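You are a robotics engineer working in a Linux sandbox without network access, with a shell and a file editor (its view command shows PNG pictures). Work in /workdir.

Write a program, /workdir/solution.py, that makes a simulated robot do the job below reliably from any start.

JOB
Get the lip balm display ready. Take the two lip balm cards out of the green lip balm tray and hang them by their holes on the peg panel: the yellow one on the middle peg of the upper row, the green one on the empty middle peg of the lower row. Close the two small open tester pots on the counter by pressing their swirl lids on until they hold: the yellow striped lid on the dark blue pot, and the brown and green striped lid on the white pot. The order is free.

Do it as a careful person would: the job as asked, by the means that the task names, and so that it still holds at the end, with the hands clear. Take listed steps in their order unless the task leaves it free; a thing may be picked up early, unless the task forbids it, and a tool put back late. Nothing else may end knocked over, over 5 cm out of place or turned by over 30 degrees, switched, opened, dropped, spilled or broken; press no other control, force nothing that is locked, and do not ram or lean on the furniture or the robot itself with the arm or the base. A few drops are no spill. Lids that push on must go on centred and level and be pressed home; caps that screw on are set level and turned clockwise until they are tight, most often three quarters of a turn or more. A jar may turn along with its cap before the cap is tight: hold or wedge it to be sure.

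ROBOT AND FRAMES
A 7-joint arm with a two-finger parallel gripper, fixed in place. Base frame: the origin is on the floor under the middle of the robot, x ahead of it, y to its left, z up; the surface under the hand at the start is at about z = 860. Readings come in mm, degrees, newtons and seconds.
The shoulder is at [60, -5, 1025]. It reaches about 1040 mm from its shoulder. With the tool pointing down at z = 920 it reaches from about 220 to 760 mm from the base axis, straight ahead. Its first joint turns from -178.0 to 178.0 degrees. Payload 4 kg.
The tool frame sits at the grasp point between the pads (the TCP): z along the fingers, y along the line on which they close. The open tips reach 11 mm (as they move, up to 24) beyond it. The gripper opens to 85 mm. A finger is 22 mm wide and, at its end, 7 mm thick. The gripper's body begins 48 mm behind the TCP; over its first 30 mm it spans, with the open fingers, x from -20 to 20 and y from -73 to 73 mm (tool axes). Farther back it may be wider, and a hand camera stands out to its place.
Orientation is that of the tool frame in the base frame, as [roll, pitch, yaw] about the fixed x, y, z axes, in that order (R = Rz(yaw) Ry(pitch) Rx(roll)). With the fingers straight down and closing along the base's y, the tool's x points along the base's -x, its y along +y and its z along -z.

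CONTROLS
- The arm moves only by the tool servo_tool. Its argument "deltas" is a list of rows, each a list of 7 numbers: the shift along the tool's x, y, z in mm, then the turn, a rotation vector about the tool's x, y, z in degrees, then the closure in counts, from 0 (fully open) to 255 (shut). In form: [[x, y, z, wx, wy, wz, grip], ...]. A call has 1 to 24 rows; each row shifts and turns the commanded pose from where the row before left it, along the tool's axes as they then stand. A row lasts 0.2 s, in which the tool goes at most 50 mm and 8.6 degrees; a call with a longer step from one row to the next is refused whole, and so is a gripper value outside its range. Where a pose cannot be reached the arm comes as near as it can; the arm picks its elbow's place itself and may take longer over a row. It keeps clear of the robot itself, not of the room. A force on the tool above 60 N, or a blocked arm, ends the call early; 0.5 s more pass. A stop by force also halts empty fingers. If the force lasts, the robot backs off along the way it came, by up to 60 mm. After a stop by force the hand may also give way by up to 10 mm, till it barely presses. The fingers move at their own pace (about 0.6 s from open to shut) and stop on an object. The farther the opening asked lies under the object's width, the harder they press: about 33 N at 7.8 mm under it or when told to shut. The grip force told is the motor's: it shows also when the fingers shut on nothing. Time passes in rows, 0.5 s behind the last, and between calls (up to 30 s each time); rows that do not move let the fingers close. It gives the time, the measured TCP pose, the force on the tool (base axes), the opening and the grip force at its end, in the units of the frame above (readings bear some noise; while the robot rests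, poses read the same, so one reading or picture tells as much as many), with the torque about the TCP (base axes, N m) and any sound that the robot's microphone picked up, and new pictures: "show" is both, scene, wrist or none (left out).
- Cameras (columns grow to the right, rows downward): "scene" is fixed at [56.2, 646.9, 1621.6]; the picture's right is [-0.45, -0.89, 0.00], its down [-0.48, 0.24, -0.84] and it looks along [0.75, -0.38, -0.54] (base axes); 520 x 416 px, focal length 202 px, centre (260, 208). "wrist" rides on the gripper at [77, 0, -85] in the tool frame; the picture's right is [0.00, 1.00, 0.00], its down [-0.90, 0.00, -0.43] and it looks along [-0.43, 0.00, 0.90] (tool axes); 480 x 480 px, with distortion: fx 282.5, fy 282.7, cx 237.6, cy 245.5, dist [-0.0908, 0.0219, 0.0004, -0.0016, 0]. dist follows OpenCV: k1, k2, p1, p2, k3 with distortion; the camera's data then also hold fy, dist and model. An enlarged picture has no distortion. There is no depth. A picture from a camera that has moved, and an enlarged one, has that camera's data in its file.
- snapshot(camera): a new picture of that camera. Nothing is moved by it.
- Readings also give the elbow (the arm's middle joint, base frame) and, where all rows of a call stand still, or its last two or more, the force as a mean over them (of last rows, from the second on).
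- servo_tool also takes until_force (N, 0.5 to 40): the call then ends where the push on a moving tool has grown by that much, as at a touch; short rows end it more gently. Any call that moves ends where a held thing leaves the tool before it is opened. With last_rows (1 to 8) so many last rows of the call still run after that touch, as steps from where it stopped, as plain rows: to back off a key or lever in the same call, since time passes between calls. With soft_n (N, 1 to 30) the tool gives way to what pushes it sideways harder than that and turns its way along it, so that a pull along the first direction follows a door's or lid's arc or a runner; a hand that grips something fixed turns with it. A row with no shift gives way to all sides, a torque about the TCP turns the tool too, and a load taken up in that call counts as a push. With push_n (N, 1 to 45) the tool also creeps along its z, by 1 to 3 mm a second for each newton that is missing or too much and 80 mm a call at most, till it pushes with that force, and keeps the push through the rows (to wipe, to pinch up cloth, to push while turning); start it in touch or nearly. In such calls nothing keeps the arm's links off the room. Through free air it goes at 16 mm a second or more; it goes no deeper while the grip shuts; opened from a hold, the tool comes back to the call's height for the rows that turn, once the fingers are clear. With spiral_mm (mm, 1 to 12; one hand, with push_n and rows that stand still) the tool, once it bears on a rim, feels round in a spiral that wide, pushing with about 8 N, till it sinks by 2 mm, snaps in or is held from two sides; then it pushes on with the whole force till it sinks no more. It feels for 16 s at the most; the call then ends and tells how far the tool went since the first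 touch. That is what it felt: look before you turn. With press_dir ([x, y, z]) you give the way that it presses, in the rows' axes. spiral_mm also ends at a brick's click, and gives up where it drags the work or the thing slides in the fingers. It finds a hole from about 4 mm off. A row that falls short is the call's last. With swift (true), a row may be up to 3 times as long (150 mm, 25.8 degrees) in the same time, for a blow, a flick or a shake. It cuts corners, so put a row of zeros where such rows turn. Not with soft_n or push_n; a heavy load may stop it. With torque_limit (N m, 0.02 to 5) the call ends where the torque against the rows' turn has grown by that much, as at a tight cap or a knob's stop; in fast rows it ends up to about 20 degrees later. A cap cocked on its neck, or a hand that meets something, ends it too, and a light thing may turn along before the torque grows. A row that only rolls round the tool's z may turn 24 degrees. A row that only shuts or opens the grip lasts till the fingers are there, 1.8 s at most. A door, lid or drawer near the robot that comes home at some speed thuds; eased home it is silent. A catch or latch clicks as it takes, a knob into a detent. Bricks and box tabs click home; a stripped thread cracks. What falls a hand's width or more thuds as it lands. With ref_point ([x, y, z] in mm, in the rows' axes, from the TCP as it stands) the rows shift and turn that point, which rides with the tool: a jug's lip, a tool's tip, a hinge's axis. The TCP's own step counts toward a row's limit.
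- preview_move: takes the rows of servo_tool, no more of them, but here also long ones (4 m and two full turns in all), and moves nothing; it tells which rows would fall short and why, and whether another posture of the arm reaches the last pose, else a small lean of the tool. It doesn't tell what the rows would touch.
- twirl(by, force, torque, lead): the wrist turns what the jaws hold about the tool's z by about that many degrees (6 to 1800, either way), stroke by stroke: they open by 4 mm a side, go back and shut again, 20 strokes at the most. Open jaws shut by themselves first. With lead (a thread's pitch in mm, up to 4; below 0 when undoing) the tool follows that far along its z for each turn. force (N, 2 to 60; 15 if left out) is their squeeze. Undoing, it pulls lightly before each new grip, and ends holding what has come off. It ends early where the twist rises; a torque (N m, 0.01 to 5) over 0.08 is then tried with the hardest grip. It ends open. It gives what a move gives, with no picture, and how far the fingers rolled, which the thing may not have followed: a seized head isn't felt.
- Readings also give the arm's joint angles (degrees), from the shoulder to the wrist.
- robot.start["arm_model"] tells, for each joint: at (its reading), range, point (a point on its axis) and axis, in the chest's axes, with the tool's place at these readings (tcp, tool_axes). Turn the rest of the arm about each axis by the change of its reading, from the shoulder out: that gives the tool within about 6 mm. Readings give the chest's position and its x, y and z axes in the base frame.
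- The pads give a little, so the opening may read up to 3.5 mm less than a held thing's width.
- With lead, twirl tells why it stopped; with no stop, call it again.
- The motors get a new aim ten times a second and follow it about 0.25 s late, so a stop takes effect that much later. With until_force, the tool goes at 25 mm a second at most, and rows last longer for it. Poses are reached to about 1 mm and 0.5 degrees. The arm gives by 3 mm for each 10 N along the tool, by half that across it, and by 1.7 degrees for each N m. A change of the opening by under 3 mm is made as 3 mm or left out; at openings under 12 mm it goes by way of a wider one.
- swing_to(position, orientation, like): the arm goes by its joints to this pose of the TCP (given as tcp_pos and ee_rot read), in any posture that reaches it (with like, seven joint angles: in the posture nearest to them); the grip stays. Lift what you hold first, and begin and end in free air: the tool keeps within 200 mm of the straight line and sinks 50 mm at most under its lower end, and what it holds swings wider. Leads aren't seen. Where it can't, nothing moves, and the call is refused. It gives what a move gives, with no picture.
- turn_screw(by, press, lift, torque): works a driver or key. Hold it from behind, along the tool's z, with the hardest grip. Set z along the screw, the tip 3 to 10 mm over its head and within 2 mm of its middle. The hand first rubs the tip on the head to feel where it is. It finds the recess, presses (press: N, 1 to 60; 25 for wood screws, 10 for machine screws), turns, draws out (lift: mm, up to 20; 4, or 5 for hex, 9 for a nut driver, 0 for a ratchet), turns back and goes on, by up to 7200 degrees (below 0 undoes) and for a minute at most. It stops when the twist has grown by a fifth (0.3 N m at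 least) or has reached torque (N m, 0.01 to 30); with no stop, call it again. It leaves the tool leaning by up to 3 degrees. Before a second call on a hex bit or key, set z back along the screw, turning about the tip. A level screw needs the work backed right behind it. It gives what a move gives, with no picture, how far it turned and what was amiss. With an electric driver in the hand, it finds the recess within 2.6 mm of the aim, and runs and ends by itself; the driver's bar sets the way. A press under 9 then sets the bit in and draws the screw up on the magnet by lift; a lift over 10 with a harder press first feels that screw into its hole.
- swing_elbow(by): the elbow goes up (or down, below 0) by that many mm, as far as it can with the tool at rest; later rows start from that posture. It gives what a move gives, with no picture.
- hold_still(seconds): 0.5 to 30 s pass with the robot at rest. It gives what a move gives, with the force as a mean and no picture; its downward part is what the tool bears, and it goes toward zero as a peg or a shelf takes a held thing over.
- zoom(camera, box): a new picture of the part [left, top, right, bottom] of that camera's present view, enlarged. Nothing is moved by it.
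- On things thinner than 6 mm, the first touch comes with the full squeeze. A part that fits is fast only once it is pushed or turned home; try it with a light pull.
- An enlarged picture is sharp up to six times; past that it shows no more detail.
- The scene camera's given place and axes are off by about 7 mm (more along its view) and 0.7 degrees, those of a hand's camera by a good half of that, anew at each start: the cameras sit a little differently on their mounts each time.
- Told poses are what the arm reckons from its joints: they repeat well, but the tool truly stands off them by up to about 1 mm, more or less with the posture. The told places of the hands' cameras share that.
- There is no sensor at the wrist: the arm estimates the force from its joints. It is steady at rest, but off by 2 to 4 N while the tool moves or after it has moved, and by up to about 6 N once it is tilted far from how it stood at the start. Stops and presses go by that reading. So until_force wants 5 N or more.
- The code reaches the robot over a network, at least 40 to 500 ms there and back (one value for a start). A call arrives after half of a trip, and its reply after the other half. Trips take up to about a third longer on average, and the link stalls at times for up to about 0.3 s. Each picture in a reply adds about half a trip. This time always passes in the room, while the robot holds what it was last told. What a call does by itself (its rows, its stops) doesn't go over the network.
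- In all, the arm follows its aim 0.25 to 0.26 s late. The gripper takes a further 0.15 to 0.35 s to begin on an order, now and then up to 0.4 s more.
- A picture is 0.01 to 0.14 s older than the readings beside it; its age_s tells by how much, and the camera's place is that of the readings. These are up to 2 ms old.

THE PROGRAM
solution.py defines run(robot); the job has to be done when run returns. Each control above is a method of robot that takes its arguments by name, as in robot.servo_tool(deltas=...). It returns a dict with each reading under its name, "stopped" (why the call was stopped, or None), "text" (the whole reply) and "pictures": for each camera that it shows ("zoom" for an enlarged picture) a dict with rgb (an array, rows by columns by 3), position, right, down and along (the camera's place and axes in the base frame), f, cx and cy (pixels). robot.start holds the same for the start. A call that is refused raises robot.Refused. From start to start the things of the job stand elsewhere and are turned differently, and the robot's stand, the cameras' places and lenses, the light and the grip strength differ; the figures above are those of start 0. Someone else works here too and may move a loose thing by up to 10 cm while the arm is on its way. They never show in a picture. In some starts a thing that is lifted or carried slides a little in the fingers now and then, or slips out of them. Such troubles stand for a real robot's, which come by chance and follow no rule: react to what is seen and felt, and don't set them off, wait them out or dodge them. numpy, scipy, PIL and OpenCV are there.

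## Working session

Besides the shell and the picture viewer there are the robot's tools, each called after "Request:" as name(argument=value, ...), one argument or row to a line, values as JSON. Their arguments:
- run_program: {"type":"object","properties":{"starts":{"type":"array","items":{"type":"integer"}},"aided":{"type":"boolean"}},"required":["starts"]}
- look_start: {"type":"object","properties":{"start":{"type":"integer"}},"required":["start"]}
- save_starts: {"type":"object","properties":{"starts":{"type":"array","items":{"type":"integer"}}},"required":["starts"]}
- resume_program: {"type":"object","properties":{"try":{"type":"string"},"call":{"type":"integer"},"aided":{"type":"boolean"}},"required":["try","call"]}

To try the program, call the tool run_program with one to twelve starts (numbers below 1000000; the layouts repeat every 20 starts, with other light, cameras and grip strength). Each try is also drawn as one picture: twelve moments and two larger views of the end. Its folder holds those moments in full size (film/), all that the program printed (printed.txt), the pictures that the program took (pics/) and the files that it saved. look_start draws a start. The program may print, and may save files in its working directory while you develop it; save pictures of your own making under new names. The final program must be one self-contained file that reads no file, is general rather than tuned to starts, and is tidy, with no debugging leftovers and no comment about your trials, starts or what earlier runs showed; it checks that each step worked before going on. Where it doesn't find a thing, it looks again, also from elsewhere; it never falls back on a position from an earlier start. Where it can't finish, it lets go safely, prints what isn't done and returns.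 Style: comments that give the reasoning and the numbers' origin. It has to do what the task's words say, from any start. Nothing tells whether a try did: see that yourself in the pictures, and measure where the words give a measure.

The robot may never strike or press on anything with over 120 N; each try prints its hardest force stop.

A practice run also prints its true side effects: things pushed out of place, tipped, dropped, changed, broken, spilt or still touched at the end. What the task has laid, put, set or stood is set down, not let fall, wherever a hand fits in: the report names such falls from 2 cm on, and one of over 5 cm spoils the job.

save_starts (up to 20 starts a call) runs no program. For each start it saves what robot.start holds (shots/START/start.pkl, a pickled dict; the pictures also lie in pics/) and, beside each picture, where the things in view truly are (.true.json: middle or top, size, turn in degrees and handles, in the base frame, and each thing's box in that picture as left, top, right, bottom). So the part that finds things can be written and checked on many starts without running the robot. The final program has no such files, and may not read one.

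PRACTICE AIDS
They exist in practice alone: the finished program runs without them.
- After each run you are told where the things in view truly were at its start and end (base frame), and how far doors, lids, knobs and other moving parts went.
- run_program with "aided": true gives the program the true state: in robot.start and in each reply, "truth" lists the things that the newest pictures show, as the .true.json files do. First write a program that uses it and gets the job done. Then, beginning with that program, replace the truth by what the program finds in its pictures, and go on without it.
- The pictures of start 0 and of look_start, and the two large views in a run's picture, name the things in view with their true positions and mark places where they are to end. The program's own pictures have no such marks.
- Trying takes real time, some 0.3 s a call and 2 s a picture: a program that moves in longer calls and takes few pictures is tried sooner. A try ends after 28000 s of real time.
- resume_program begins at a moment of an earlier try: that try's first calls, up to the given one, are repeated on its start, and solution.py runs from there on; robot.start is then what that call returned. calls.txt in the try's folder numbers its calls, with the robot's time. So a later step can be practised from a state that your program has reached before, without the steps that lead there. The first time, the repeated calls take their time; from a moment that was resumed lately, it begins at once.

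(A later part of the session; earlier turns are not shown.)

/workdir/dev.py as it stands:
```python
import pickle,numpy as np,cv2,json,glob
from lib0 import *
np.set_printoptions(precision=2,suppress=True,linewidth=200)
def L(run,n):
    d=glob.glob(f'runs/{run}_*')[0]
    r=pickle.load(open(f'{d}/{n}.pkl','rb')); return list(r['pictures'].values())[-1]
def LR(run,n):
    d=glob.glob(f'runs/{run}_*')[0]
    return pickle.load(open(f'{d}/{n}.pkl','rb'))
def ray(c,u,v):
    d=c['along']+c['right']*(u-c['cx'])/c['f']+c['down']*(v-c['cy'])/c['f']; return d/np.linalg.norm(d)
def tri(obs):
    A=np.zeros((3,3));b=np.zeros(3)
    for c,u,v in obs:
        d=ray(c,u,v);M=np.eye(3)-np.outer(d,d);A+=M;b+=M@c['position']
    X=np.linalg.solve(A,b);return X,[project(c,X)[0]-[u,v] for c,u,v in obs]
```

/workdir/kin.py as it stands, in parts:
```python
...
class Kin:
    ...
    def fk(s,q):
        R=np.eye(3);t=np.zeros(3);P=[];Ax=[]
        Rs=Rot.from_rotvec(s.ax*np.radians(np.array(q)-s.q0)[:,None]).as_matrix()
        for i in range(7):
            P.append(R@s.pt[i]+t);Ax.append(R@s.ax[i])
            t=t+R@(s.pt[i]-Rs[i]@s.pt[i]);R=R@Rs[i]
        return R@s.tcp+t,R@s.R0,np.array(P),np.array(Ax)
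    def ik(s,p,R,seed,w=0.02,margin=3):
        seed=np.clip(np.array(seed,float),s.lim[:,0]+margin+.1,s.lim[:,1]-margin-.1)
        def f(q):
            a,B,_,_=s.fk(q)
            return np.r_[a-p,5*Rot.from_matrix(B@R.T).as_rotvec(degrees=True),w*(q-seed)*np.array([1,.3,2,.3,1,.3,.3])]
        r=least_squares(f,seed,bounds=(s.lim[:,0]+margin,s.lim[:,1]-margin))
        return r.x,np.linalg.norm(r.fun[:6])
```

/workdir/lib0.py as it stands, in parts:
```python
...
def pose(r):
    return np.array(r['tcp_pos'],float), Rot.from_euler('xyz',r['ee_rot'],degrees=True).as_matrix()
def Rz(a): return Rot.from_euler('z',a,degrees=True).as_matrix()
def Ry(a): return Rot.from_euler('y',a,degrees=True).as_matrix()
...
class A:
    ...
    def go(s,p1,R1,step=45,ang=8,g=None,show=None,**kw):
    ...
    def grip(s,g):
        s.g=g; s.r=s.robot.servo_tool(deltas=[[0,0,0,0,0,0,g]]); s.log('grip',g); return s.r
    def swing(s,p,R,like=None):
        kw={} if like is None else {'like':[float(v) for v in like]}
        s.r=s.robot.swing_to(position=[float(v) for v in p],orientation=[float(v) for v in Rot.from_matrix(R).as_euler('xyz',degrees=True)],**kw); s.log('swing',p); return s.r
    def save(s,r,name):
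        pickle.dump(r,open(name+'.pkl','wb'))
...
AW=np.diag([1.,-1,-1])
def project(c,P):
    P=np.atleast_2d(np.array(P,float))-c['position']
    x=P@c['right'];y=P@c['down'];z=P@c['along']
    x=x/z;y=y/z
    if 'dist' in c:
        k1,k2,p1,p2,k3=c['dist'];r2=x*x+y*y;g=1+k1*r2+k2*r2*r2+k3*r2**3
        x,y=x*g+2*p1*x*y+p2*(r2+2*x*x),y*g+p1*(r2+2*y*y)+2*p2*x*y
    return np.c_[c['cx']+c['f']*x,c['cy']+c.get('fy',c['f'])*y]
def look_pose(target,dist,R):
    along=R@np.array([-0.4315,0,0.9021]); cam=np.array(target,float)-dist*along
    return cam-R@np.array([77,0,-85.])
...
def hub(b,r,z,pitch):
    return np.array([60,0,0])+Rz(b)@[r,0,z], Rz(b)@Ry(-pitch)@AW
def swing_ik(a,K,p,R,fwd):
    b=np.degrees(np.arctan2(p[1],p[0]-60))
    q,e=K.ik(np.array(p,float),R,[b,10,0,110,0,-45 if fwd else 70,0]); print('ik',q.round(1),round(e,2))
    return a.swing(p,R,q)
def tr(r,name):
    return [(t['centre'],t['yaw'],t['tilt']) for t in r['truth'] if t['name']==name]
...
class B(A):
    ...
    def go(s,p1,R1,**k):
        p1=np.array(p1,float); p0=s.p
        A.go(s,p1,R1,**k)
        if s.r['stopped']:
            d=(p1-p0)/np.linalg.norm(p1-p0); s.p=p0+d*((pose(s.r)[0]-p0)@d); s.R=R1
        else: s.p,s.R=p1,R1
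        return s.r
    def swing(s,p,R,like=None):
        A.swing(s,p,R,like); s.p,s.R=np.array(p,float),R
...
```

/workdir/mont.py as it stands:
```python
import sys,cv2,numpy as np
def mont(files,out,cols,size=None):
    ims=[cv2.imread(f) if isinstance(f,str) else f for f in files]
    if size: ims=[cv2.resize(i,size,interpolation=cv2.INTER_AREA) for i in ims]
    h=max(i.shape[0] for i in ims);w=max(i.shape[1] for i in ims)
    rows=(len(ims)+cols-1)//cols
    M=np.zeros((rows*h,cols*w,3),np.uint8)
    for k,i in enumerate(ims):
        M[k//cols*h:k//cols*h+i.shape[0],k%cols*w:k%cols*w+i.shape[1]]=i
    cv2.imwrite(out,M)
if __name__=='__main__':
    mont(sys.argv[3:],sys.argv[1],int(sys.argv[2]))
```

View /workdir/v/a.png

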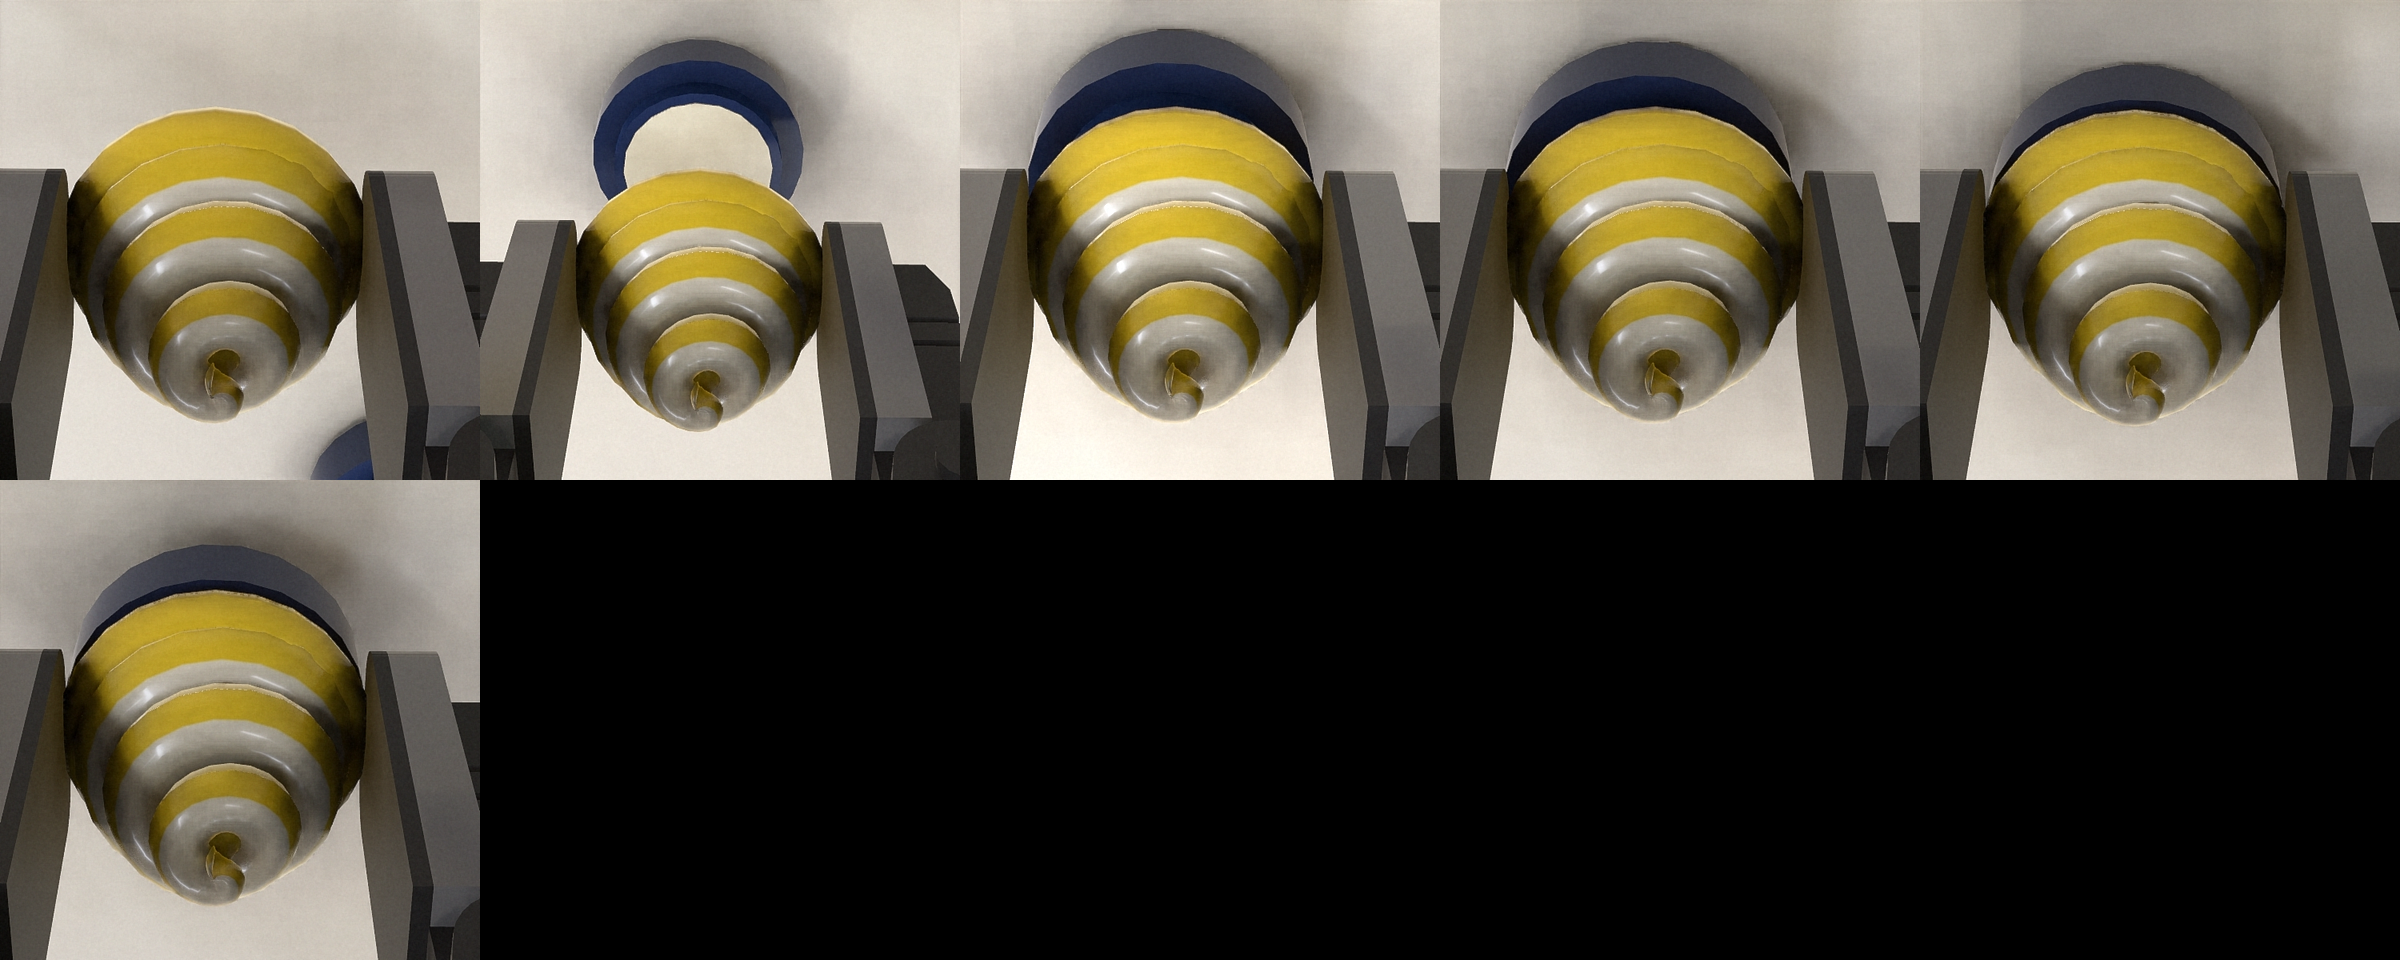

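```bash
cd /workdir; cat kin.py lib0.py > solution.py; cat >> solution.py <<'E'
def run(robot):
    a=B(robot);K=Kin(robot.start);a.g=255
    R=Rz(45)@AW;P=np.array([279,307,0.])
    a.go(P+[0,0,925],R,step=15)
    for off in (3.5,2.7,2,1.4,0.8):
        a.go(P+[0,-off,903],R,step=5)
        a.go(a.p-[0,0,18],R,step=1,until_force=6)
        for i in range(5):
            a.go(a.p-[0,0,3.5],R,step=1.5);print(a.r.get('heard'))
        r=robot.snapshot(camera='wrist'); print(off,tr(r,'lemon swirl lid'),tr(r,'lemon lip balm tester'))
        a.go(P+[0,-off,908],R,step=5)
        r=robot.snapshot(camera='wrist'); print(off,tr(r,'lemon swirl lid'),tr(r,'lemon lip balm tester'))
        P=np.array(tr(r,'lemon lip balm tester')[0][0]); 
        if P[2]>870: break
        P[2]=0
E
```

```text
(no output)
```

Request:
resume_program(
  try="runs/007_start0",
  call=25,
  aided=true,
)

```text
start 0: the program ran to its end; ended at 65 s after 21 calls; force stops 0; side effects: tester/cap is still touched; picture: runs/009_start0/film.png
truly, at the start (base frame, mm): lemon lip balm middle [490.0, 385.0, 880.0], turned -89.0 degrees; upper middle peg top [868.0, 160.0, 1360.0], turned -90.0 degrees; mint lip balm middle [490.0, 283.0, 880.0], turned -89.0 degrees; lower middle peg top [845.0, 160.0, 1180.0], turned -90.0 degrees; lemon lip balm tester middle [348.0, 312.0, 866.0], turned -24.0 degrees; mint lip balm tester middle [265.0, 88.0, 866.0], turned -31.0 degrees; price checker switch middle [456.0, -112.0, 899.0], turned to 12.0 degrees (shut -12.0, open 12.0); void key middle [456.0, -190.0, 898.0], slid to -0.0 (shut 0.0, open 3.0); clear key middle [456.0, -250.0, 898.0], slid to -0.0 (shut 0.0, open 3.0); mint swirl lid middle [310.0, 0.0, 873.0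], turned -90.0 degrees; returns bin middle [720.0, 108.0, 902.0], turned -90.0 degrees; mint lip balm middle [864.0, -60.0, 1307.0], turned -90.0 degrees; label printer lid middle [648.0, -450.0, 950.0], turned to -0.0 degrees (shut 0.0, open 110.0); lip balm tray middle [490.0, 278.0, 890.0], turned -90.0 degrees
truly, at the end (base frame, mm): lemon lip balm middle [490.0, 385.0, 880.0], turned -89.0 degrees; upper middle peg top [868.0, 160.0, 1360.0], turned -90.0 degrees; mint lip balm middle [490.0, 283.0, 880.0], turned -89.0 degrees; lower middle peg top [845.0, 160.0, 1180.0], turned -90.0 degrees; lemon lip balm tester middle [278.0, 302.0, 879.0], turned -25.0 degrees; mint lip balm tester middle [265.0, 88.0, 866.0], turned -31.0 degrees; lemon swirl lid middle [279.0, 303.0, 896.0], turned -90.0 degrees; lip balm tray middle [490.0, 278.0, 890.0], turned -90.0 degrees; top stock chest drawer middle [494.0, 290.0, 744.0], slid to 0.0 (shut 0.0, open 615.0); mint swirl lid middle [310.0, 0.0, 873.0], turned -90.0 degrees; second stock chest drawer middle [494.0, 290.0, 608.0], slid to 0.0 (shut 0.0, open 615.0)
truly, parts that move: price checker switch turns from -12 (shut) to 12 (open) degrees: 12 at the start, 12 to 12 on the way, 12 at the end; void key slides from 0 (shut) to 3 (open) mm: -0 at the start, -0 to -0 on the way, -0 at the end; clear key slides from 0 (shut) to 3 (open) mm: -0 at the start, -0 to -0 on the way, -0 at the end; label printer lid turns from 0 (shut) to 110 (open) degrees: -0 at the start, -0 to -0 on the way, -0 at the end; top stock chest drawer slides from 0 (shut) to 615 (open) mm: 0 at the start, 0 to 0 on the way, 0 at the end; second stock chest drawer slides from 0 (shut) to 615 (open) mm: 0 at the start, 0 to 0 on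 the way, 0 at the end
go [279. 307. 925.] -> [279.0, 307.0, 925.3] [179.7, 0.0, 44.9] F [-1.1, 1.5, 0.7] w 31.1 t 43.0 
go [279.  303.5 903. ] -> [279.1, 303.6, 903.4] [179.6, 0.1, 44.9] F [-0.7, 0.3, 1.3] w 31.1 t 44.5 
go [279.  303.5 885. ] -> [279.1, 303.9, 899.2] [179.8, -0.1, 44.9] F [-1.3, 1.2, 1.5] w 31.1 t 46.8 stopped in row 9: the force on the tool 
go [279.  303.5 895.7] -> [279.1, 303.9, 899.2] [180.0, -0.3, 44.9] F [-1.1, 1.3, 7.7] w 31.1 t 48.0 
None
go [279.  303.5 892.2] -> [279.5, 304.9, 899.3] [-179.8, -0.4, 45.0] F [-1.7, 0.1, 16.1] w 31.1 t 49.1 
None
go [279.  303.5 888.7] -> [280.0, 305.5, 899.3] [-179.6, -0.6, 45.0] F [-2.1, -0.6, 24.3] w 31.1 t 50.2 
None
go [279.  303.5 885.2] -> [280.1, 306.4, 898.8] [-179.5, -0.9, 45.0] F [-2.4, -0.8, 29.6] w 31.6 t 51.4 
None
go [279.  303.5 881.7] -> [280.7, 307.2, 898.7] [-179.2, -1.1, 45.1] F [-3.9, -0.2, 36.2] w 31.1 t 52.6 
None
3.5 [([281.0, 307.0, 886.0], -90.0, 2)] [([280.0, 309.0, 866.0], -25.0, 0)]
go [279.  303.5 908. ] -> [278.8, 304.2, 907.9] [179.8, -0.1, 44.9] F [-1.4, 2.4, 0.2] w 31.1 t 54.4 
3.5 [([279.0, 304.0, 895.0], -90.0, 1)] [([278.0, 305.0, 866.0], -25.0, 0)]
go [278.  302.3 903. ] -> [278.0, 302.5, 902.3] [179.8, -0.1, 44.9] F [0.2, 2.7, 1.2] w 31.1 t 55.4 
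go [278.  302.3 885. ] -> [278.1, 302.2, 899.2] [179.8, -0.1, 44.9] F [-1.3, 0.3, 1.8] w 31.1 t 57.4 stopped in row 7: the force on the tool 
go [278.  302.3 895.7] -> [278.5, 302.9, 899.0] [179.8, -0.4, 44.9] F [-1.9, -0.3, 7.9] w 31.1 t 58.6 
None
go [278.  302.3 892.2] -> [278.9, 303.3, 898.9] [180.0, -0.6, 44.9] F [-2.4, -1.1, 16.1] w 31.1 t 59.7 
None
go [278.  302.3 888.7] -> [279.2, 304.1, 899.0] [-179.7, -0.7, 44.9] F [-2.5, -1.6, 22.6] w 31.1 t 60.9 
None
go [278.  302.3 885.2] -> [279.7, 304.9, 898.7] [-179.5, -0.9, 45.0] F [-3.0, -2.3, 30.5] w 31.1 t 62.0 
None
go [278.  302.3 881.7] -> [280.1, 305.4, 895.2] [-179.8, -0.8, 44.9] F [-0.7, -0.3, 28.2] w 31.6 t 63.2 
snap
2.7 [([280.0, 306.0, 883.0], -90.0, 0)] [([280.0, 306.0, 866.0], -25.0, 0)]
go [278.  302.3 908. ] -> [278.3, 302.5, 908.1] [179.8, -0.1, 44.9] F [-1.0, 1.5, 0.4] w 31.6 t 65.0 
2.7 [([279.0, 303.0, 896.0], -90.0, 0)] [([278.0, 302.0, 879.0], -25.0, 0)]
```

```bash
cd /workdir; grep -v '^None' runs/009_start0/printed.txt | cut -c1-130 | head -40
```

```text
go [279. 307. 925.] -> [279.0, 307.0, 925.3] [179.7, 0.0, 44.9] F [-1.1, 1.5, 0.7] w 31.1 t 43.0 
go [279.  303.5 903. ] -> [279.1, 303.6, 903.4] [179.6, 0.1, 44.9] F [-0.7, 0.3, 1.3] w 31.1 t 44.5 
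go [279.  303.5 885. ] -> [279.1, 303.9, 899.2] [179.8, -0.1, 44.9] F [-1.3, 1.2, 1.5] w 31.1 t 46.8 stopped in row 9: the force o
go [279.  303.5 895.7] -> [279.1, 303.9, 899.2] [180.0, -0.3, 44.9] F [-1.1, 1.3, 7.7] w 31.1 t 48.0 
go [279.  303.5 892.2] -> [279.5, 304.9, 899.3] [-179.8, -0.4, 45.0] F [-1.7, 0.1, 16.1] w 31.1 t 49.1 
go [279.  303.5 888.7] -> [280.0, 305.5, 899.3] [-179.6, -0.6, 45.0] F [-2.1, -0.6, 24.3] w 31.1 t 50.2 
go [279.  303.5 885.2] -> [280.1, 306.4, 898.8] [-179.5, -0.9, 45.0] F [-2.4, -0.8, 29.6] w 31.6 t 51.4 
go [279.  303.5 881.7] -> [280.7, 307.2, 898.7] [-179.2, -1.1, 45.1] F [-3.9, -0.2, 36.2] w 31.1 t 52.6 
3.5 [([281.0, 307.0, 886.0], -90.0, 2)] [([280.0, 309.0, 866.0], -25.0, 0)]
go [279.  303.5 908. ] -> [278.8, 304.2, 907.9] [179.8, -0.1, 44.9] F [-1.4, 2.4, 0.2] w 31.1 t 54.4 
3.5 [([279.0, 304.0, 895.0], -90.0, 1)] [([278.0, 305.0, 866.0], -25.0, 0)]
go [278.  302.3 903. ] -> [278.0, 302.5, 902.3] [179.8, -0.1, 44.9] F [0.2, 2.7, 1.2] w 31.1 t 55.4 
go [278.  302.3 885. ] -> [278.1, 302.2, 899.2] [179.8, -0.1, 44.9] F [-1.3, 0.3, 1.8] w 31.1 t 57.4 stopped in row 7: the force o
go [278.  302.3 895.7] -> [278.5, 302.9, 899.0] [179.8, -0.4, 44.9] F [-1.9, -0.3, 7.9] w 31.1 t 58.6 
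go [278.  302.3 892.2] -> [278.9, 303.3, 898.9] [180.0, -0.6, 44.9] F [-2.4, -1.1, 16.1] w 31.1 t 59.7 
go [278.  302.3 888.7] -> [279.2, 304.1, 899.0] [-179.7, -0.7, 44.9] F [-2.5, -1.6, 22.6] w 31.1 t 60.9 
go [278.  302.3 885.2] -> [279.7, 304.9, 898.7] [-179.5, -0.9, 45.0] F [-3.0, -2.3, 30.5] w 31.1 t 62.0 
go [278.  302.3 881.7] -> [280.1, 305.4, 895.2] [-179.8, -0.8, 44.9] F [-0.7, -0.3, 28.2] w 31.6 t 63.2 
snap
2.7 [([280.0, 306.0, 883.0], -90.0, 0)] [([280.0, 306.0, 866.0], -25.0, 0)]
go [278.  302.3 908. ] -> [278.3, 302.5, 908.1] [179.8, -0.1, 44.9] F [-1.0, 1.5, 0.4] w 31.6 t 65.0 
2.7 [([279.0, 303.0, 896.0], -90.0, 0)] [([278.0, 302.0, 879.0], -25.0, 0)]
```

```bash
cd /workdir; cat > aided.py <<'E'
def bearing(p): return np.degrees(np.arctan2(p[1],p[0]-60))
def run(robot):
    a=B(robot);K=Kin(robot.start);a.g=0
    T={};out=open('log.txt','w')
    import sys; sys.stdout=out
    def see(r):
        for t in r.get('truth',[]):
            c=t.get('centre',t.get('top'))
            if t['name'].endswith('lip balm') and c[2]>1100 and not a.hold: continue
            if t['name'].endswith('lip balm') and a.hold and np.linalg.norm(np.array(c)-pose(a.r)[0])>80 and c[2]>1100: continue
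            T[t['name']]=(np.array(c),t.get('yaw',0)+90,t.get('tilt',0))
        return r
    a.hold=None;n=[0]
    def keep(r,name):
        n[0]+=1; r=dict(r); r['arm']={k:a.r[k] for k in ('tcp_pos','ee_rot','grip_width','joint angles')}; a.save(r,'%02d_%s'%(n[0],name)); see(r)
        if a.hold and a.hold in T:
            p,R=pose(a.r); c,y,t=T[a.hold]; print('INHAND',name,a.r['time_s'],(R.T@(c-p)).round(1),y,t,a.r['grip_width'])
        return r
    def snap(name): return keep(robot.snapshot(camera='wrist'),name)
    W=robot.start['pictures']['wrist']
    def cam():
        p,R=pose(a.r);p0,R0=pose(robot.start);Q=R@R0.T
        return dict(W,position=p+Q@(W['position']-p0),right=Q@W['right'],down=Q@W['down'],along=Q@W['along'])
    def zoom(name,P,half):
        u,v=project(cam(),P)[0];u=np.clip(u,half,480-half);v=np.clip(v,half,480-half)
        return keep(robot.zoom(camera='wrist',box=[int(u-half),int(v-half),int(u-half)+2*half,int(v-half)+2*half]),name)
    def ok(p,R,fwd=False): return K.ik(np.array(p,float),R,[bearing(p),10,0,110,0,-45 if fwd else 70,0])[1]<.3
    see(robot.start)
    for b in (-35,10,55):
        swing_ik(a,K,*hub(b,385,1220,22),False); snap('survey')
    print(T)
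    yaw=T['upper middle peg'][1]; F=Rz(yaw); pb=bearing(T['upper middle peg'][0])
    b=bearing(T['mint lip balm'][0])
    swing_ik(a,K,*hub(b,400,1150,0),False)
    swing_ik(a,K,*hub(b,560,1380,105),True); snap('panel0')
    up=T['upper middle peg'][0]-F@[69.5,0,-7.4]; lo=up-[0,0,180]
    a.go(up+F@[-200,0,10],F@Ry(-105)@AW); snap('panel1'); keep(robot.zoom(camera='wrist',box=[100,170,380,450]),'fingers')
    R=F@Ry(-90)@AW
    for nm,tip in (('up',up),('lo',lo)):
        for k,y in enumerate((-35,35)):
            a.go(tip+F@[-55,y,-40],R); zoom('tip'+nm,tip,40)
    a.go(*hub(pb,560,1250,90))
    ax=F@np.array([np.cos(np.radians(35)),0,-np.sin(np.radians(35))])
    for name,tip in (('lemon lip balm',up),('mint lip balm',lo)):
      for attempt in range(2):
        swing_ik(a,K,*hub(pb,400,1100,0),False)
        c,y,_=T[name]; R=Rz(y)@Ry(-25)@AW
        swing_ik(a,K,look_pose([c[0],c[1],864],260,R),R,False); a.grip(85); snap('cardlook')
        for i in range(4):
            c,y,_=T[name]; R=Rz(y)@AW; G=np.array([c[0],c[1],0])+R@[-35,0,0]
            a.go(G+[0,0,950],R); snap('cardhover')
            if np.linalg.norm(T[name][0]-c)<2: break
        a.go(G+[0,0,887],R,step=15,until_force=8); snap('cardpre')
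        a.grip(255); a.hold=name; snap('cardgrip')
        a.go(G+[0,0,960],R,step=20); snap('cardlift')
        a.go(G+R@[-40,0,0]+[0,0,1020],R@Ry(5))
        swing_ik(a,K,*hub(pb,400,1100,0),False); snap('cardhub')
        if a.r['grip_width']<30: a.hold=None; print('LOST'); continue
        swing_ik(a,K,*hub(pb,560,1250,90),True)
        H=np.array([83.5,0,23.5]); R=F@Ry(-90+8)@AW
        def at(P,R,**k): return a.go(P-R@H,R,**k)
        at(tip-F@[25,0,25],R,step=25); snap('cardfront'); zoom('tipheld',tip,40)
        if a.r['grip_width']<30: a.hold=None; print('LOST'); continue
        at(tip-8*ax,R,step=10); snap('cardnear')
        at(tip+13*ax,R,step=3)
        at(tip+F@[50,0,-7.9],F@Ry(-90)@AW,step=6,ang=2); snap('cardon')
        a.grip(60); a.hold=None
        a.go(a.p-F@[110,0,0],a.R,step=20); r=snap('cardhung'); print('HUNG',name,tr(r,name),tip)
        a.go(*hub(pb,560,1250,90)); break
    swing_ik(a,K,*hub(pb,400,1100,0),False)
    for lid,pot in (('lemon swirl lid','lemon lip balm tester'),('mint swirl lid','mint lip balm tester')):
      for attempt in range(2):
        tilt=next(t for t in (0,6,12,18) if all(ok([*T[x][0][:2],886],Rz(bearing(T[x][0]))@Ry(t)@AW) for x in (lid,pot)))
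        def ori(x): return Rz(yaw if np.hypot(T[x][0][0]-60,T[x][0][1])>280 else bearing(T[x][0]))@Ry(tilt)@AW
        a.grip(100)
        for x in (pot,lid):
            c=T[x][0];R=ori(x)
            swing_ik(a,K,np.array([c[0],c[1],990])-R@[10,0,0],R,False); snap('look_'+x.replace(' ',''));zoom('lookz_'+x.replace(' ',''),T[x][0],40)
        for i in range(4):
            c=T[lid][0];R=ori(lid);G=np.array([c[0],c[1],862.7])-R@[0,0,23.5]
            a.go(G+[0,0,45],R); zoom('lidhover',c,50)
            if np.linalg.norm(T[lid][0]-c)<2: break
        a.go(G,R,step=10,until_force=8); zoom('lidpre',c,50)
        a.grip(255);a.hold=lid; zoom('lidgrip',c,50)
        a.go(G+[0,0,70],R,step=15); zoom('lidlift',c+[0,0,70],50)
        for i in range(4):
            c=T[pot][0];R=ori(pot);G=np.array([c[0],c[1],862.7])-R@[0,0,23.5]
            if i==0: swing_ik(a,K,G+[0,0,70],R,False)
            a.go(G+[0,0,45],R,step=15); zoom('pothover',c+[0,0,20],70)
            if np.linalg.norm(T[pot][0]-c)<2: break
        if a.r['grip_width']<20: a.hold=None; print('LOST'); a.go(G+[0,0,150],R); snap('lost'); continue
        a.go(G+[0,0,17],R,step=5); zoom('potnear',c+[0,0,12],50)
        a.go(G,R,step=1,until_force=6); heard=None
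        for i in range(10):
            a.go(a.p-[0,0,3],R,step=1.5); heard=a.r.get('heard')
            if heard or a.r['ft_force'][2]>48: break
        print('PRESS',heard,a.r['ft_force'],pose(a.r)[0]-G)
        a.go(G+[0,0,10],R,step=5); zoom('potpressed',c+[0,0,12],50)
        a.go(G+[0,0,18],R,step=5); zoom('potpull',c+[0,0,20],50)
        a.go(G+[0,0,9.5],R,step=3); a.grip(100); a.hold=None; a.go(G+[0,0,100],R); zoom('done',c+[0,0,12],50); print('CLOSED',T[lid],T[pot]); break
    out.close(); sys.stdout=sys.__stdout__
E
cat kin.py lib0.py aided.py > solution.py
```

```text
(no output)
```

Request:
run_program(
  starts=[0,1,2,13],
  aided=true,
)

```text
start 0: the program crashed; ended at 17 s after 8 calls; force stops 0; side effects: none; picture: runs/010_start0/film.png
truly, at the start (base frame, mm): lemon lip balm middle [490.0, 385.0, 880.0], turned -89.0 degrees; upper middle peg top [868.0, 160.0, 1360.0], turned -90.0 degrees; mint lip balm middle [490.0, 283.0, 880.0], turned -89.0 degrees; lower middle peg top [845.0, 160.0, 1180.0], turned -90.0 degrees; lemon lip balm tester middle [348.0, 312.0, 866.0], turned -24.0 degrees; mint lip balm tester middle [265.0, 88.0, 866.0], turned -31.0 degrees; price checker switch middle [456.0, -112.0, 899.0], turned to 12.0 degrees (shut -12.0, open 12.0); void key middle [456.0, -190.0, 898.0], slid to -0.0 (shut 0.0, open 3.0); clear key middle [456.0, -250.0, 898.0], slid to -0.0 (shut 0.0, open 3.0); mint swirl lid middle [310.0, 0.0, 873.0], turned -90.0 degrees; returns bin middle [720.0, 108.0, 902.0], turned -90.0 degrees; mint lip balm middle [864.0, -60.0, 1307.0], turned -90.0 degrees; label printer lid middle [648.0, -450.0, 950.0], turned to -0.0 degrees (shut 0.0, open 110.0); lip balm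 tray middle [490.0, 278.0, 890.0], turned -90.0 degrees
truly, at the end (base frame, mm): lemon lip balm middle [490.0, 385.0, 880.0], turned -89.0 degrees; upper middle peg top [868.0, 160.0, 1360.0], turned -90.0 degrees; mint lip balm middle [490.0, 283.0, 880.0], turned -89.0 degrees; lower middle peg top [845.0, 160.0, 1180.0], turned -90.0 degrees; lemon lip balm tester middle [348.0, 312.0, 866.0], turned -24.0 degrees; mint lip balm tester middle [265.0, 88.0, 866.0], turned -31.0 degrees; lip balm tray middle [490.0, 278.0, 890.0], turned -90.0 degrees; lemon swirl lid middle [310.0, 380.0, 873.0], turned -90.0 degrees; mint swirl lid middle [310.0, 0.0, 873.0], turned -90.0 degrees; price checker switch middle [456.0, -112.0, 899.0], turned to 12.0 degrees (shut -12.0, open 12.0); top stock chest drawer middle [494.0, 290.0, 744.0], slid to 0.0 (shut 0.0, open 615.0); returns bin middle [720.0, 108.0, 902.0], turned -90.0 degrees
truly, parts that move: price checker switch turns from -12 (shut) to 12 (open) degrees: 12 at the start, 12 to 12 on the way, 12 at the end; void key slides from 0 (shut) to 3 (open) mm: -0 at the start, -0 to -0 on the way, -0 at the end; clear key slides from 0 (shut) to 3 (open) mm: -0 at the start, -0 to -0 on the way, -0 at the end; label printer lid turns from 0 (shut) to 110 (open) degrees: -0 at the start, -0 to -0 on the way, -0 at the end; print key slides from 0 (shut) to 3 (open) mm: -0 at the start, -0 to -0 on the way, -0 at the end; top stock chest drawer slides from 0 (shut) to 615 (open) mm: 0 at the start, 0 to 0 on the way, 0 at the end
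Traceback (most recent call last):
  File "solution.py", line 164, in run
    swing_ik(a,K,*hub(b,560,1380,105),True); snap('panel0')
    ~~~~~~~~^^^^^^^^^^^^^^^^^^^^^^^^^^^^^^^
  File "solution.py", line 93, in swing_ik
    return a.swing(p,R,q)
           ~~~~~~~^^^^^^^
  File "solution.py", line 124, in swing
    A.swing(s,p,R,like); s.p,s.R=np.array(p,float),R
    ~~~~~~~^^^^^^^^^^^^
  File "solution.py", line 62, in swing
    s.r=s.robot.swing_to(position=[float(v) for v in p],orientation=[float(v) for v in Rot.from_matrix(R).as_euler('xyz',degrees=True)],**kw); s.log('swing',p); return s.r
        ~~~~~~~~~~~~~~~~^^^^^^^^^^^^^^^^^^^^^^^^^^^^^^^^^^^^^^^^^^^^^^^^^^^^^^^^^^^^^^^^^^^^^^^^^^^^^^^^^^^^^^^^^^^^^^^^^^^^^^^^^^^^^^^^^^^^^
Refused: it found no way there; nothing moved

start 1: the program crashed; ended at 18 s after 8 calls; force stops 0; side effects: none; picture: runs/010_start1/film.png
truly, at the start (base frame, mm): lemon lip balm middle [435.0, 337.0, 880.0], turned -89.0 degrees; upper middle peg top [868.0, 160.0, 1360.0], turned -90.0 degrees; mint lip balm middle [435.0, 235.0, 880.0], turned -89.0 degrees; lower middle peg top [845.0, 160.0, 1180.0], turned -90.0 degrees; lemon lip balm tester middle [301.0, 195.0, 866.0], turned -24.0 degrees; mint lip balm tester middle [259.0, 38.0, 866.0], turned -40.0 degrees; price checker switch middle [456.0, -112.0, 899.0], turned to 12.0 degrees (shut -12.0, open 12.0); mint swirl lid middle [310.0, 0.0, 873.0], turned -90.0 degrees; void key middle [456.0, -190.0, 898.0], slid to -0.0 (shut 0.0, open 3.0); clear key middle [456.0, -250.0, 898.0], slid to -0.0 (shut 0.0, open 3.0); lip balm tray middle [435.0, 230.0, 890.0], turned -90.0 degrees; returns bin middle [665.0, 60.0, 902.0], turned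 -90.0 degrees
truly, at the end (base frame, mm): lemon lip balm middle [435.0, 337.0, 880.0], turned -89.0 degrees; upper middle peg top [868.0, 160.0, 1360.0], turned -90.0 degrees; mint lip balm middle [435.0, 235.0, 880.0], turned -89.0 degrees; lower middle peg top [845.0, 160.0, 1180.0], turned -90.0 degrees; lemon lip balm tester middle [301.0, 195.0, 866.0], turned -24.0 degrees; mint lip balm tester middle [259.0, 38.0, 866.0], turned -40.0 degrees; lip balm tray middle [435.0, 230.0, 890.0], turned -90.0 degrees; lemon swirl lid middle [310.0, 380.0, 873.0], turned -90.0 degrees; mint swirl lid middle [310.0, 0.0, 873.0], turned -90.0 degrees; returns bin middle [665.0, 60.0, 902.0], turned -90.0 degrees; price checker switch middle [456.0, -112.0, 899.0], turned to 12.0 degrees (shut -12.0, open 12.0); top stock chest drawer middle [494.0, 290.0, 744.0], slid to 0.0 (shut 0.0, open 615.0)
truly, parts that move: price checker switch turns from -12 (shut) to 12 (open) degrees: 12 at the start, 12 to 12 on the way, 12 at the end; void key slides from 0 (shut) to 3 (open) mm: -0 at the start, -0 to -0 on the way, -0 at the end; clear key slides from 0 (shut) to 3 (open) mm: -0 at the start, -0 to -0 on the way, -0 at the end; print key slides from 0 (shut) to 3 (open) mm: -0 at the start, -0 to -0 on the way, -0 at the end; label printer lid turns from 0 (shut) to 110 (open) degrees: -0 at the start, -0 to -0 on the way, -0 at the end; top stock chest drawer slides from 0 (shut) to 615 (open) mm: 0 at the start, 0 to 0 on the way, 0 at the end
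Traceback (most recent call last):
  File "solution.py", line 164, in run
    swing_ik(a,K,*hub(b,560,1380,105),True); snap('panel0')
    ~~~~~~~~^^^^^^^^^^^^^^^^^^^^^^^^^^^^^^^
  File "solution.py", line 93, in swing_ik
    return a.swing(p,R,q)
           ~~~~~~~^^^^^^^
  File "solution.py", line 124, in swing
    A.swing(s,p,R,like); s.p,s.R=np.array(p,float),R
    ~~~~~~~^^^^^^^^^^^^
  File "solution.py", line 62, in swing
    s.r=s.robot.swing_to(position=[float(v) for v in p],orientation=[float(v) for v in Rot.from_matrix(R).as_euler('xyz',degrees=True)],**kw); s.log('swing',p); return s.r
        ~~~~~~~~~~~~~~~~^^^^^^^^^^^^^^^^^^^^^^^^^^^^^^^^^^^^^^^^^^^^^^^^^^^^^^^^^^^^^^^^^^^^^^^^^^^^^^^^^^^^^^^^^^^^^^^^^^^^^^^^^^^^^^^^^^^^^
Refused: it found no way there; nothing moved

start 2: the program crashed; ended at 17 s after 8 calls; force stops 0; side effects: none; picture: runs/010_start2/film.png
truly, at the start (base frame, mm): lemon lip balm middle [635.0, -158.0, 880.0], turned -134.0 degrees; upper middle peg top [727.0, -501.0, 1360.0], turned -135.0 degrees; mint lip balm middle [563.0, -231.0, 880.0], turned -134.0 degrees; lower middle peg top [711.0, -484.0, 1180.0], turned -135.0 degrees; lemon lip balm tester middle [343.0, -37.0, 866.0], turned -135.0 degrees; mint lip balm tester middle [404.0, -175.0, 866.0], turned 22.0 degrees; lemon swirl lid middle [488.0, 49.0, 873.0], turned -135.0 degrees; mint swirl lid middle [219.0, -219.0, 873.0], turned -135.0 degrees; lip balm tray middle [559.0, -234.0, 890.0], turned -135.0 degrees
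truly, at the end (base frame, mm): lemon lip balm middle [635.0, -158.0, 880.0], turned -134.0 degrees; upper middle peg top [727.0, -501.0, 1360.0], turned -135.0 degrees; mint lip balm middle [563.0, -231.0, 880.0], turned -134.0 degrees; lower middle peg top [711.0, -484.0, 1180.0], turned -135.0 degrees; lemon lip balm tester middle [343.0, -37.0, 866.0], turned -135.0 degrees; mint lip balm tester middle [404.0, -175.0, 866.0], turned 22.0 degrees; lip balm tray middle [559.0, -234.0, 890.0], turned -135.0 degrees; mint swirl lid middle [219.0, -219.0, 873.0], turned -135.0 degrees; lemon swirl lid middle [488.0, 49.0, 873.0], turned -135.0 degrees; price checker switch middle [243.0, -402.0, 899.0], turned to 12.0 degrees (shut -12.0, open 12.0)
truly, parts that move: price checker switch turns from -12 (shut) to 12 (open) degrees: 12 at the start, 12 to 12 on the way, 12 at the end; void key slides from 0 (shut) to 3 (open) mm: -0 at the start, -0 to -0 on the way, -0 at the end; top stock chest drawer slides from 0 (shut) to 615 (open) mm: 0 at the start, 0 to 0 on the way, 0 at the end
Traceback (most recent call last):
  File "solution.py", line 164, in run
    swing_ik(a,K,*hub(b,560,1380,105),True); snap('panel0')
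    ~~~~~~~~^^^^^^^^^^^^^^^^^^^^^^^^^^^^^^^
  File "solution.py", line 93, in swing_ik
    return a.swing(p,R,q)
           ~~~~~~~^^^^^^^
  File "solution.py", line 124, in swing
    A.swing(s,p,R,like); s.p,s.R=np.array(p,float),R
    ~~~~~~~^^^^^^^^^^^^
  File "solution.py", line 62, in swing
    s.r=s.robot.swing_to(position=[float(v) for v in p],orientation=[float(v) for v in Rot.from_matrix(R).as_euler('xyz',degrees=True)],**kw); s.log('swing',p); return s.r
        ~~~~~~~~~~~~~~~~^^^^^^^^^^^^^^^^^^^^^^^^^^^^^^^^^^^^^^^^^^^^^^^^^^^^^^^^^^^^^^^^^^^^^^^^^^^^^^^^^^^^^^^^^^^^^^^^^^^^^^^^^^^^^^^^^^^^^
Refused: it found no way there; nothing moved

start 13: the program crashed; ended at 20 s after 8 calls; force stops 0; side effects: none; picture: runs/010_start13/film.png
truly, at the start (base frame, mm): lemon lip balm middle [578.0, 287.0, 880.0], turned -89.0 degrees; upper middle peg top [868.0, 110.0, 1360.0], turned -90.0 degrees; mint lip balm middle [578.0, 185.0, 880.0], turned -89.0 degrees; lower middle peg top [845.0, 110.0, 1180.0], turned -90.0 degrees; lemon lip balm tester middle [200.0, 211.0, 866.0], turned -123.0 degrees; mint lip balm tester middle [216.0, 9.0, 866.0], turned 40.0 degrees; price checker switch middle [456.0, -162.0, 899.0], turned to 12.0 degrees (shut -12.0, open 12.0); void key middle [456.0, -240.0, 898.0], slid to -0.0 (shut 0.0, open 3.0); clear key middle [456.0, -300.0, 898.0], slid to -0.0 (shut 0.0, open 3.0); mint swirl lid middle [310.0, -50.0, 873.0], turned -90.0 degrees; lip balm tray middle [578.0, 180.0, 890.0], turned -90.0 degrees; mint lip balm middle [864.0, -110.0, 1307.0], turned -90.0 degrees; returns bin middle [808.0, 10.0, 902.0], turned -90.0 degrees
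truly, at the end (base frame, mm): lemon lip balm middle [578.0, 287.0, 880.0], turned -89.0 degrees; upper middle peg top [868.0, 110.0, 1360.0], turned -90.0 degrees; mint lip balm middle [578.0, 185.0, 880.0], turned -89.0 degrees; lower middle peg top [845.0, 110.0, 1180.0], turned -90.0 degrees; lemon lip balm tester middle [200.0, 211.0, 866.0], turned -123.0 degrees; mint lip balm tester middle [216.0, 9.0, 866.0], turned 40.0 degrees; lip balm tray middle [578.0, 180.0, 890.0], turned -90.0 degrees; mint swirl lid middle [310.0, -50.0, 873.0], turned -90.0 degrees; lemon swirl lid middle [310.0, 330.0, 873.0], turned -90.0 degrees; price checker switch middle [456.0, -162.0, 899.0], turned to 12.0 degrees (shut -12.0, open 12.0)
truly, parts that move: price checker switch turns from -12 (shut) to 12 (open) degrees: 12 at the start, 12 to 12 on the way, 12 at the end; void key slides from 0 (shut) to 3 (open) mm: -0 at the start, -0 to -0 on the way, -0 at the end; clear key slides from 0 (shut) to 3 (open) mm: -0 at the start, -0 to -0 on the way, -0 at the end
Traceback (most recent call last):
  File "solution.py", line 164, in run
    swing_ik(a,K,*hub(b,560,1380,105),True); snap('panel0')
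    ~~~~~~~~^^^^^^^^^^^^^^^^^^^^^^^^^^^^^^^
  File "solution.py", line 93, in swing_ik
    return a.swing(p,R,q)
           ~~~~~~~^^^^^^^
  File "solution.py", line 124, in swing
    A.swing(s,p,R,like); s.p,s.R=np.array(p,float),R
    ~~~~~~~^^^^^^^^^^^^
  File "solution.py", line 62, in swing
    s.r=s.robot.swing_to(position=[float(v) for v in p],orientation=[float(v) for v in Rot.from_matrix(R).as_euler('xyz',degrees=True)],**kw); s.log('swing',p); return s.r
        ~~~~~~~~~~~~~~~~^^^^^^^^^^^^^^^^^^^^^^^^^^^^^^^^^^^^^^^^^^^^^^^^^^^^^^^^^^^^^^^^^^^^^^^^^^^^^^^^^^^^^^^^^^^^^^^^^^^^^^^^^^^^^^^^^^^^^
Refused: it found no way there; nothing moved
```

```bash
cd /workdir; python3 - <<'E'
from dev import *
from kin import Kin
s=pickle.load(open('shots/0/start.pkl','rb'));K=Kin(s)
def q_of(b,r,z,pit): 
    q,e=K.ik(*hub(b,r,z,pit),[b,10,0,110,0,-45 if pit>60 else 70,0]); return q
for A_,B_ in (((33,400,1150,0),(33,560,1380,105)),((12,400,1100,0),(12,560,1250,90)),((12,400,1100,0),(12,520,1200,90))):
  q0,q1=q_of(*A_),q_of(*B_);print(q0,q1)
  P=np.array([K.fk(q0+t*(q1-q0))[0] for t in np.linspace(0,1,9)])
  d=P[-1]-P[0];d/=np.linalg.norm(d);E=P-P[0];print(np.linalg.norm(E-np.outer(E@d,d),axis=1), np.hypot(P[:,0]-60,P[:,1]),P[:,2])
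E
python3 - <<'E'
import re
s=open('/workdir/lib0.py').read()
s+='''
def swing_ik(a,K,p,R,fwd):
    b=np.degrees(np.arctan2(p[1],p[0]-60))
    q,e=K.ik(np.array(p,float),R,[b,10,0,110,0,-45 if fwd else 70,0]); print('ik',q.round(1),round(e,2))
    q0=np.array(a.r['joint angles'])
    if (q0[5]<0)!=fwd and abs(q0[4])<20:
        pm,Rm,_,_=K.fk((q0+q)/2); a.swing(pm,Rm,(q0+q)/2)
    return a.swing(p,R,q)
'''
open('/workdir/lib0.py','w').write(s)
E
cat kin.py lib0.py aided.py > solution.py
```

```text
[32.85 11.85  0.05 74.   -0.01 94.15  0.2 ] [ 32.77  -2.39   0.05 119.97   0.41 -42.57  -0.37]
[  0.    54.2   95.33 121.19 130.35 122.17  96.88  55.54   0.  ] [400.   458.26 511.27 555.57 588.07 606.23 608.19 592.86 560.  ] [1150.   1138.85 1143.04 1161.43 1192.11 1232.54 1279.64 1329.99 1380.  ]
[11.85 11.9   0.05 83.07 -0.   85.04  0.2 ] [ 11.74   0.61   0.04 127.9    0.48 -38.51  -0.37]
[  0.    43.26  75.24  94.84 101.4   94.71  75.04  43.09   0.  ] [400.   447.39 490.75 527.88 556.76 575.64 583.09 578.08 560.  ] [1100.   1085.14 1081.95 1089.9  1107.99 1134.85 1168.8  1207.9  1250.  ]
[11.85 11.9   0.05 83.07 -0.   85.04  0.2 ] [ 11.69   1.93   0.05 139.43   0.46 -51.36  -0.28]
[  0.    48.38  83.96 105.63 112.76 105.19  83.27  47.79   0.  ] [400.   447.06 488.59 522.46 546.71 559.69 560.09 547.01 520.  ] [1100.   1076.24 1064.55 1064.56 1075.5  1096.16 1125.03 1160.31 1200.  ]
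```

```bash
cd /workdir; cut -c1-170 runs/010_start0/log.txt | grep -v "^{"; python3 - <<'E'
from dev import *
import glob
r=pickle.load(open('runs/010_start0/03_survey.pkl','rb'));print(r['arm'])
E
python3 mont.py v/a.png 3 $(ls runs/010_start{0,2}/pics/*wrist.png | grep -v 000_ )
```

```text
ik [-35.2  -5.3   0.1  83.8  -0.1  79.6   0.3] 0.0
swing [ 375.4 -220.8 1220. ] -> [375.3, -220.7, 1219.6] [179.9, -21.9, -35.0] F [-0.8, 1.2, 1.1] w 85.1 t 9.0 
ik [ 9.8 -5.3  0.1 83.8 -0.1 79.6  0.3] 0.0
swing [ 439.2   66.9 1220. ] -> [438.9, 67.5, 1220.2] [179.7, -22.0, 10.1] F [-0.2, -0.5, 0.3] w 85.1 t 11.9 
ik [54.8 -5.3  0.1 83.8 -0.1 79.6  0.3] 0.0
swing [ 280.8  315.4 1220. ] -> [280.4, 315.1, 1219.6] [-179.9, -22.0, 54.9] F [-0.1, 0.9, 0.2] w 85.1 t 14.7 
ik [33.2 11.9  0.1 74.  -0.  94.1  0.2] 0.0
swing [ 394.1  219.9 1150. ] -> [394.0, 219.9, 1149.9] [180.0, -0.1, 33.3] F [0.3, 0.9, 0.8] w 85.1 t 16.5 
ik [ 3.31e+01 -2.40e+00  1.00e-01  1.20e+02  4.00e-01 -4.26e+01 -4.00e-01] 0.0
{'tcp_pos': [280.4, 315.1, 1219.6], 'ee_rot': [-179.9, -22.0, 54.9], 'grip_width': 85.1, 'joint angles': [50.3, -5.3, -3.8, 83.7, -0.7, 79.6, 0.8]}
```

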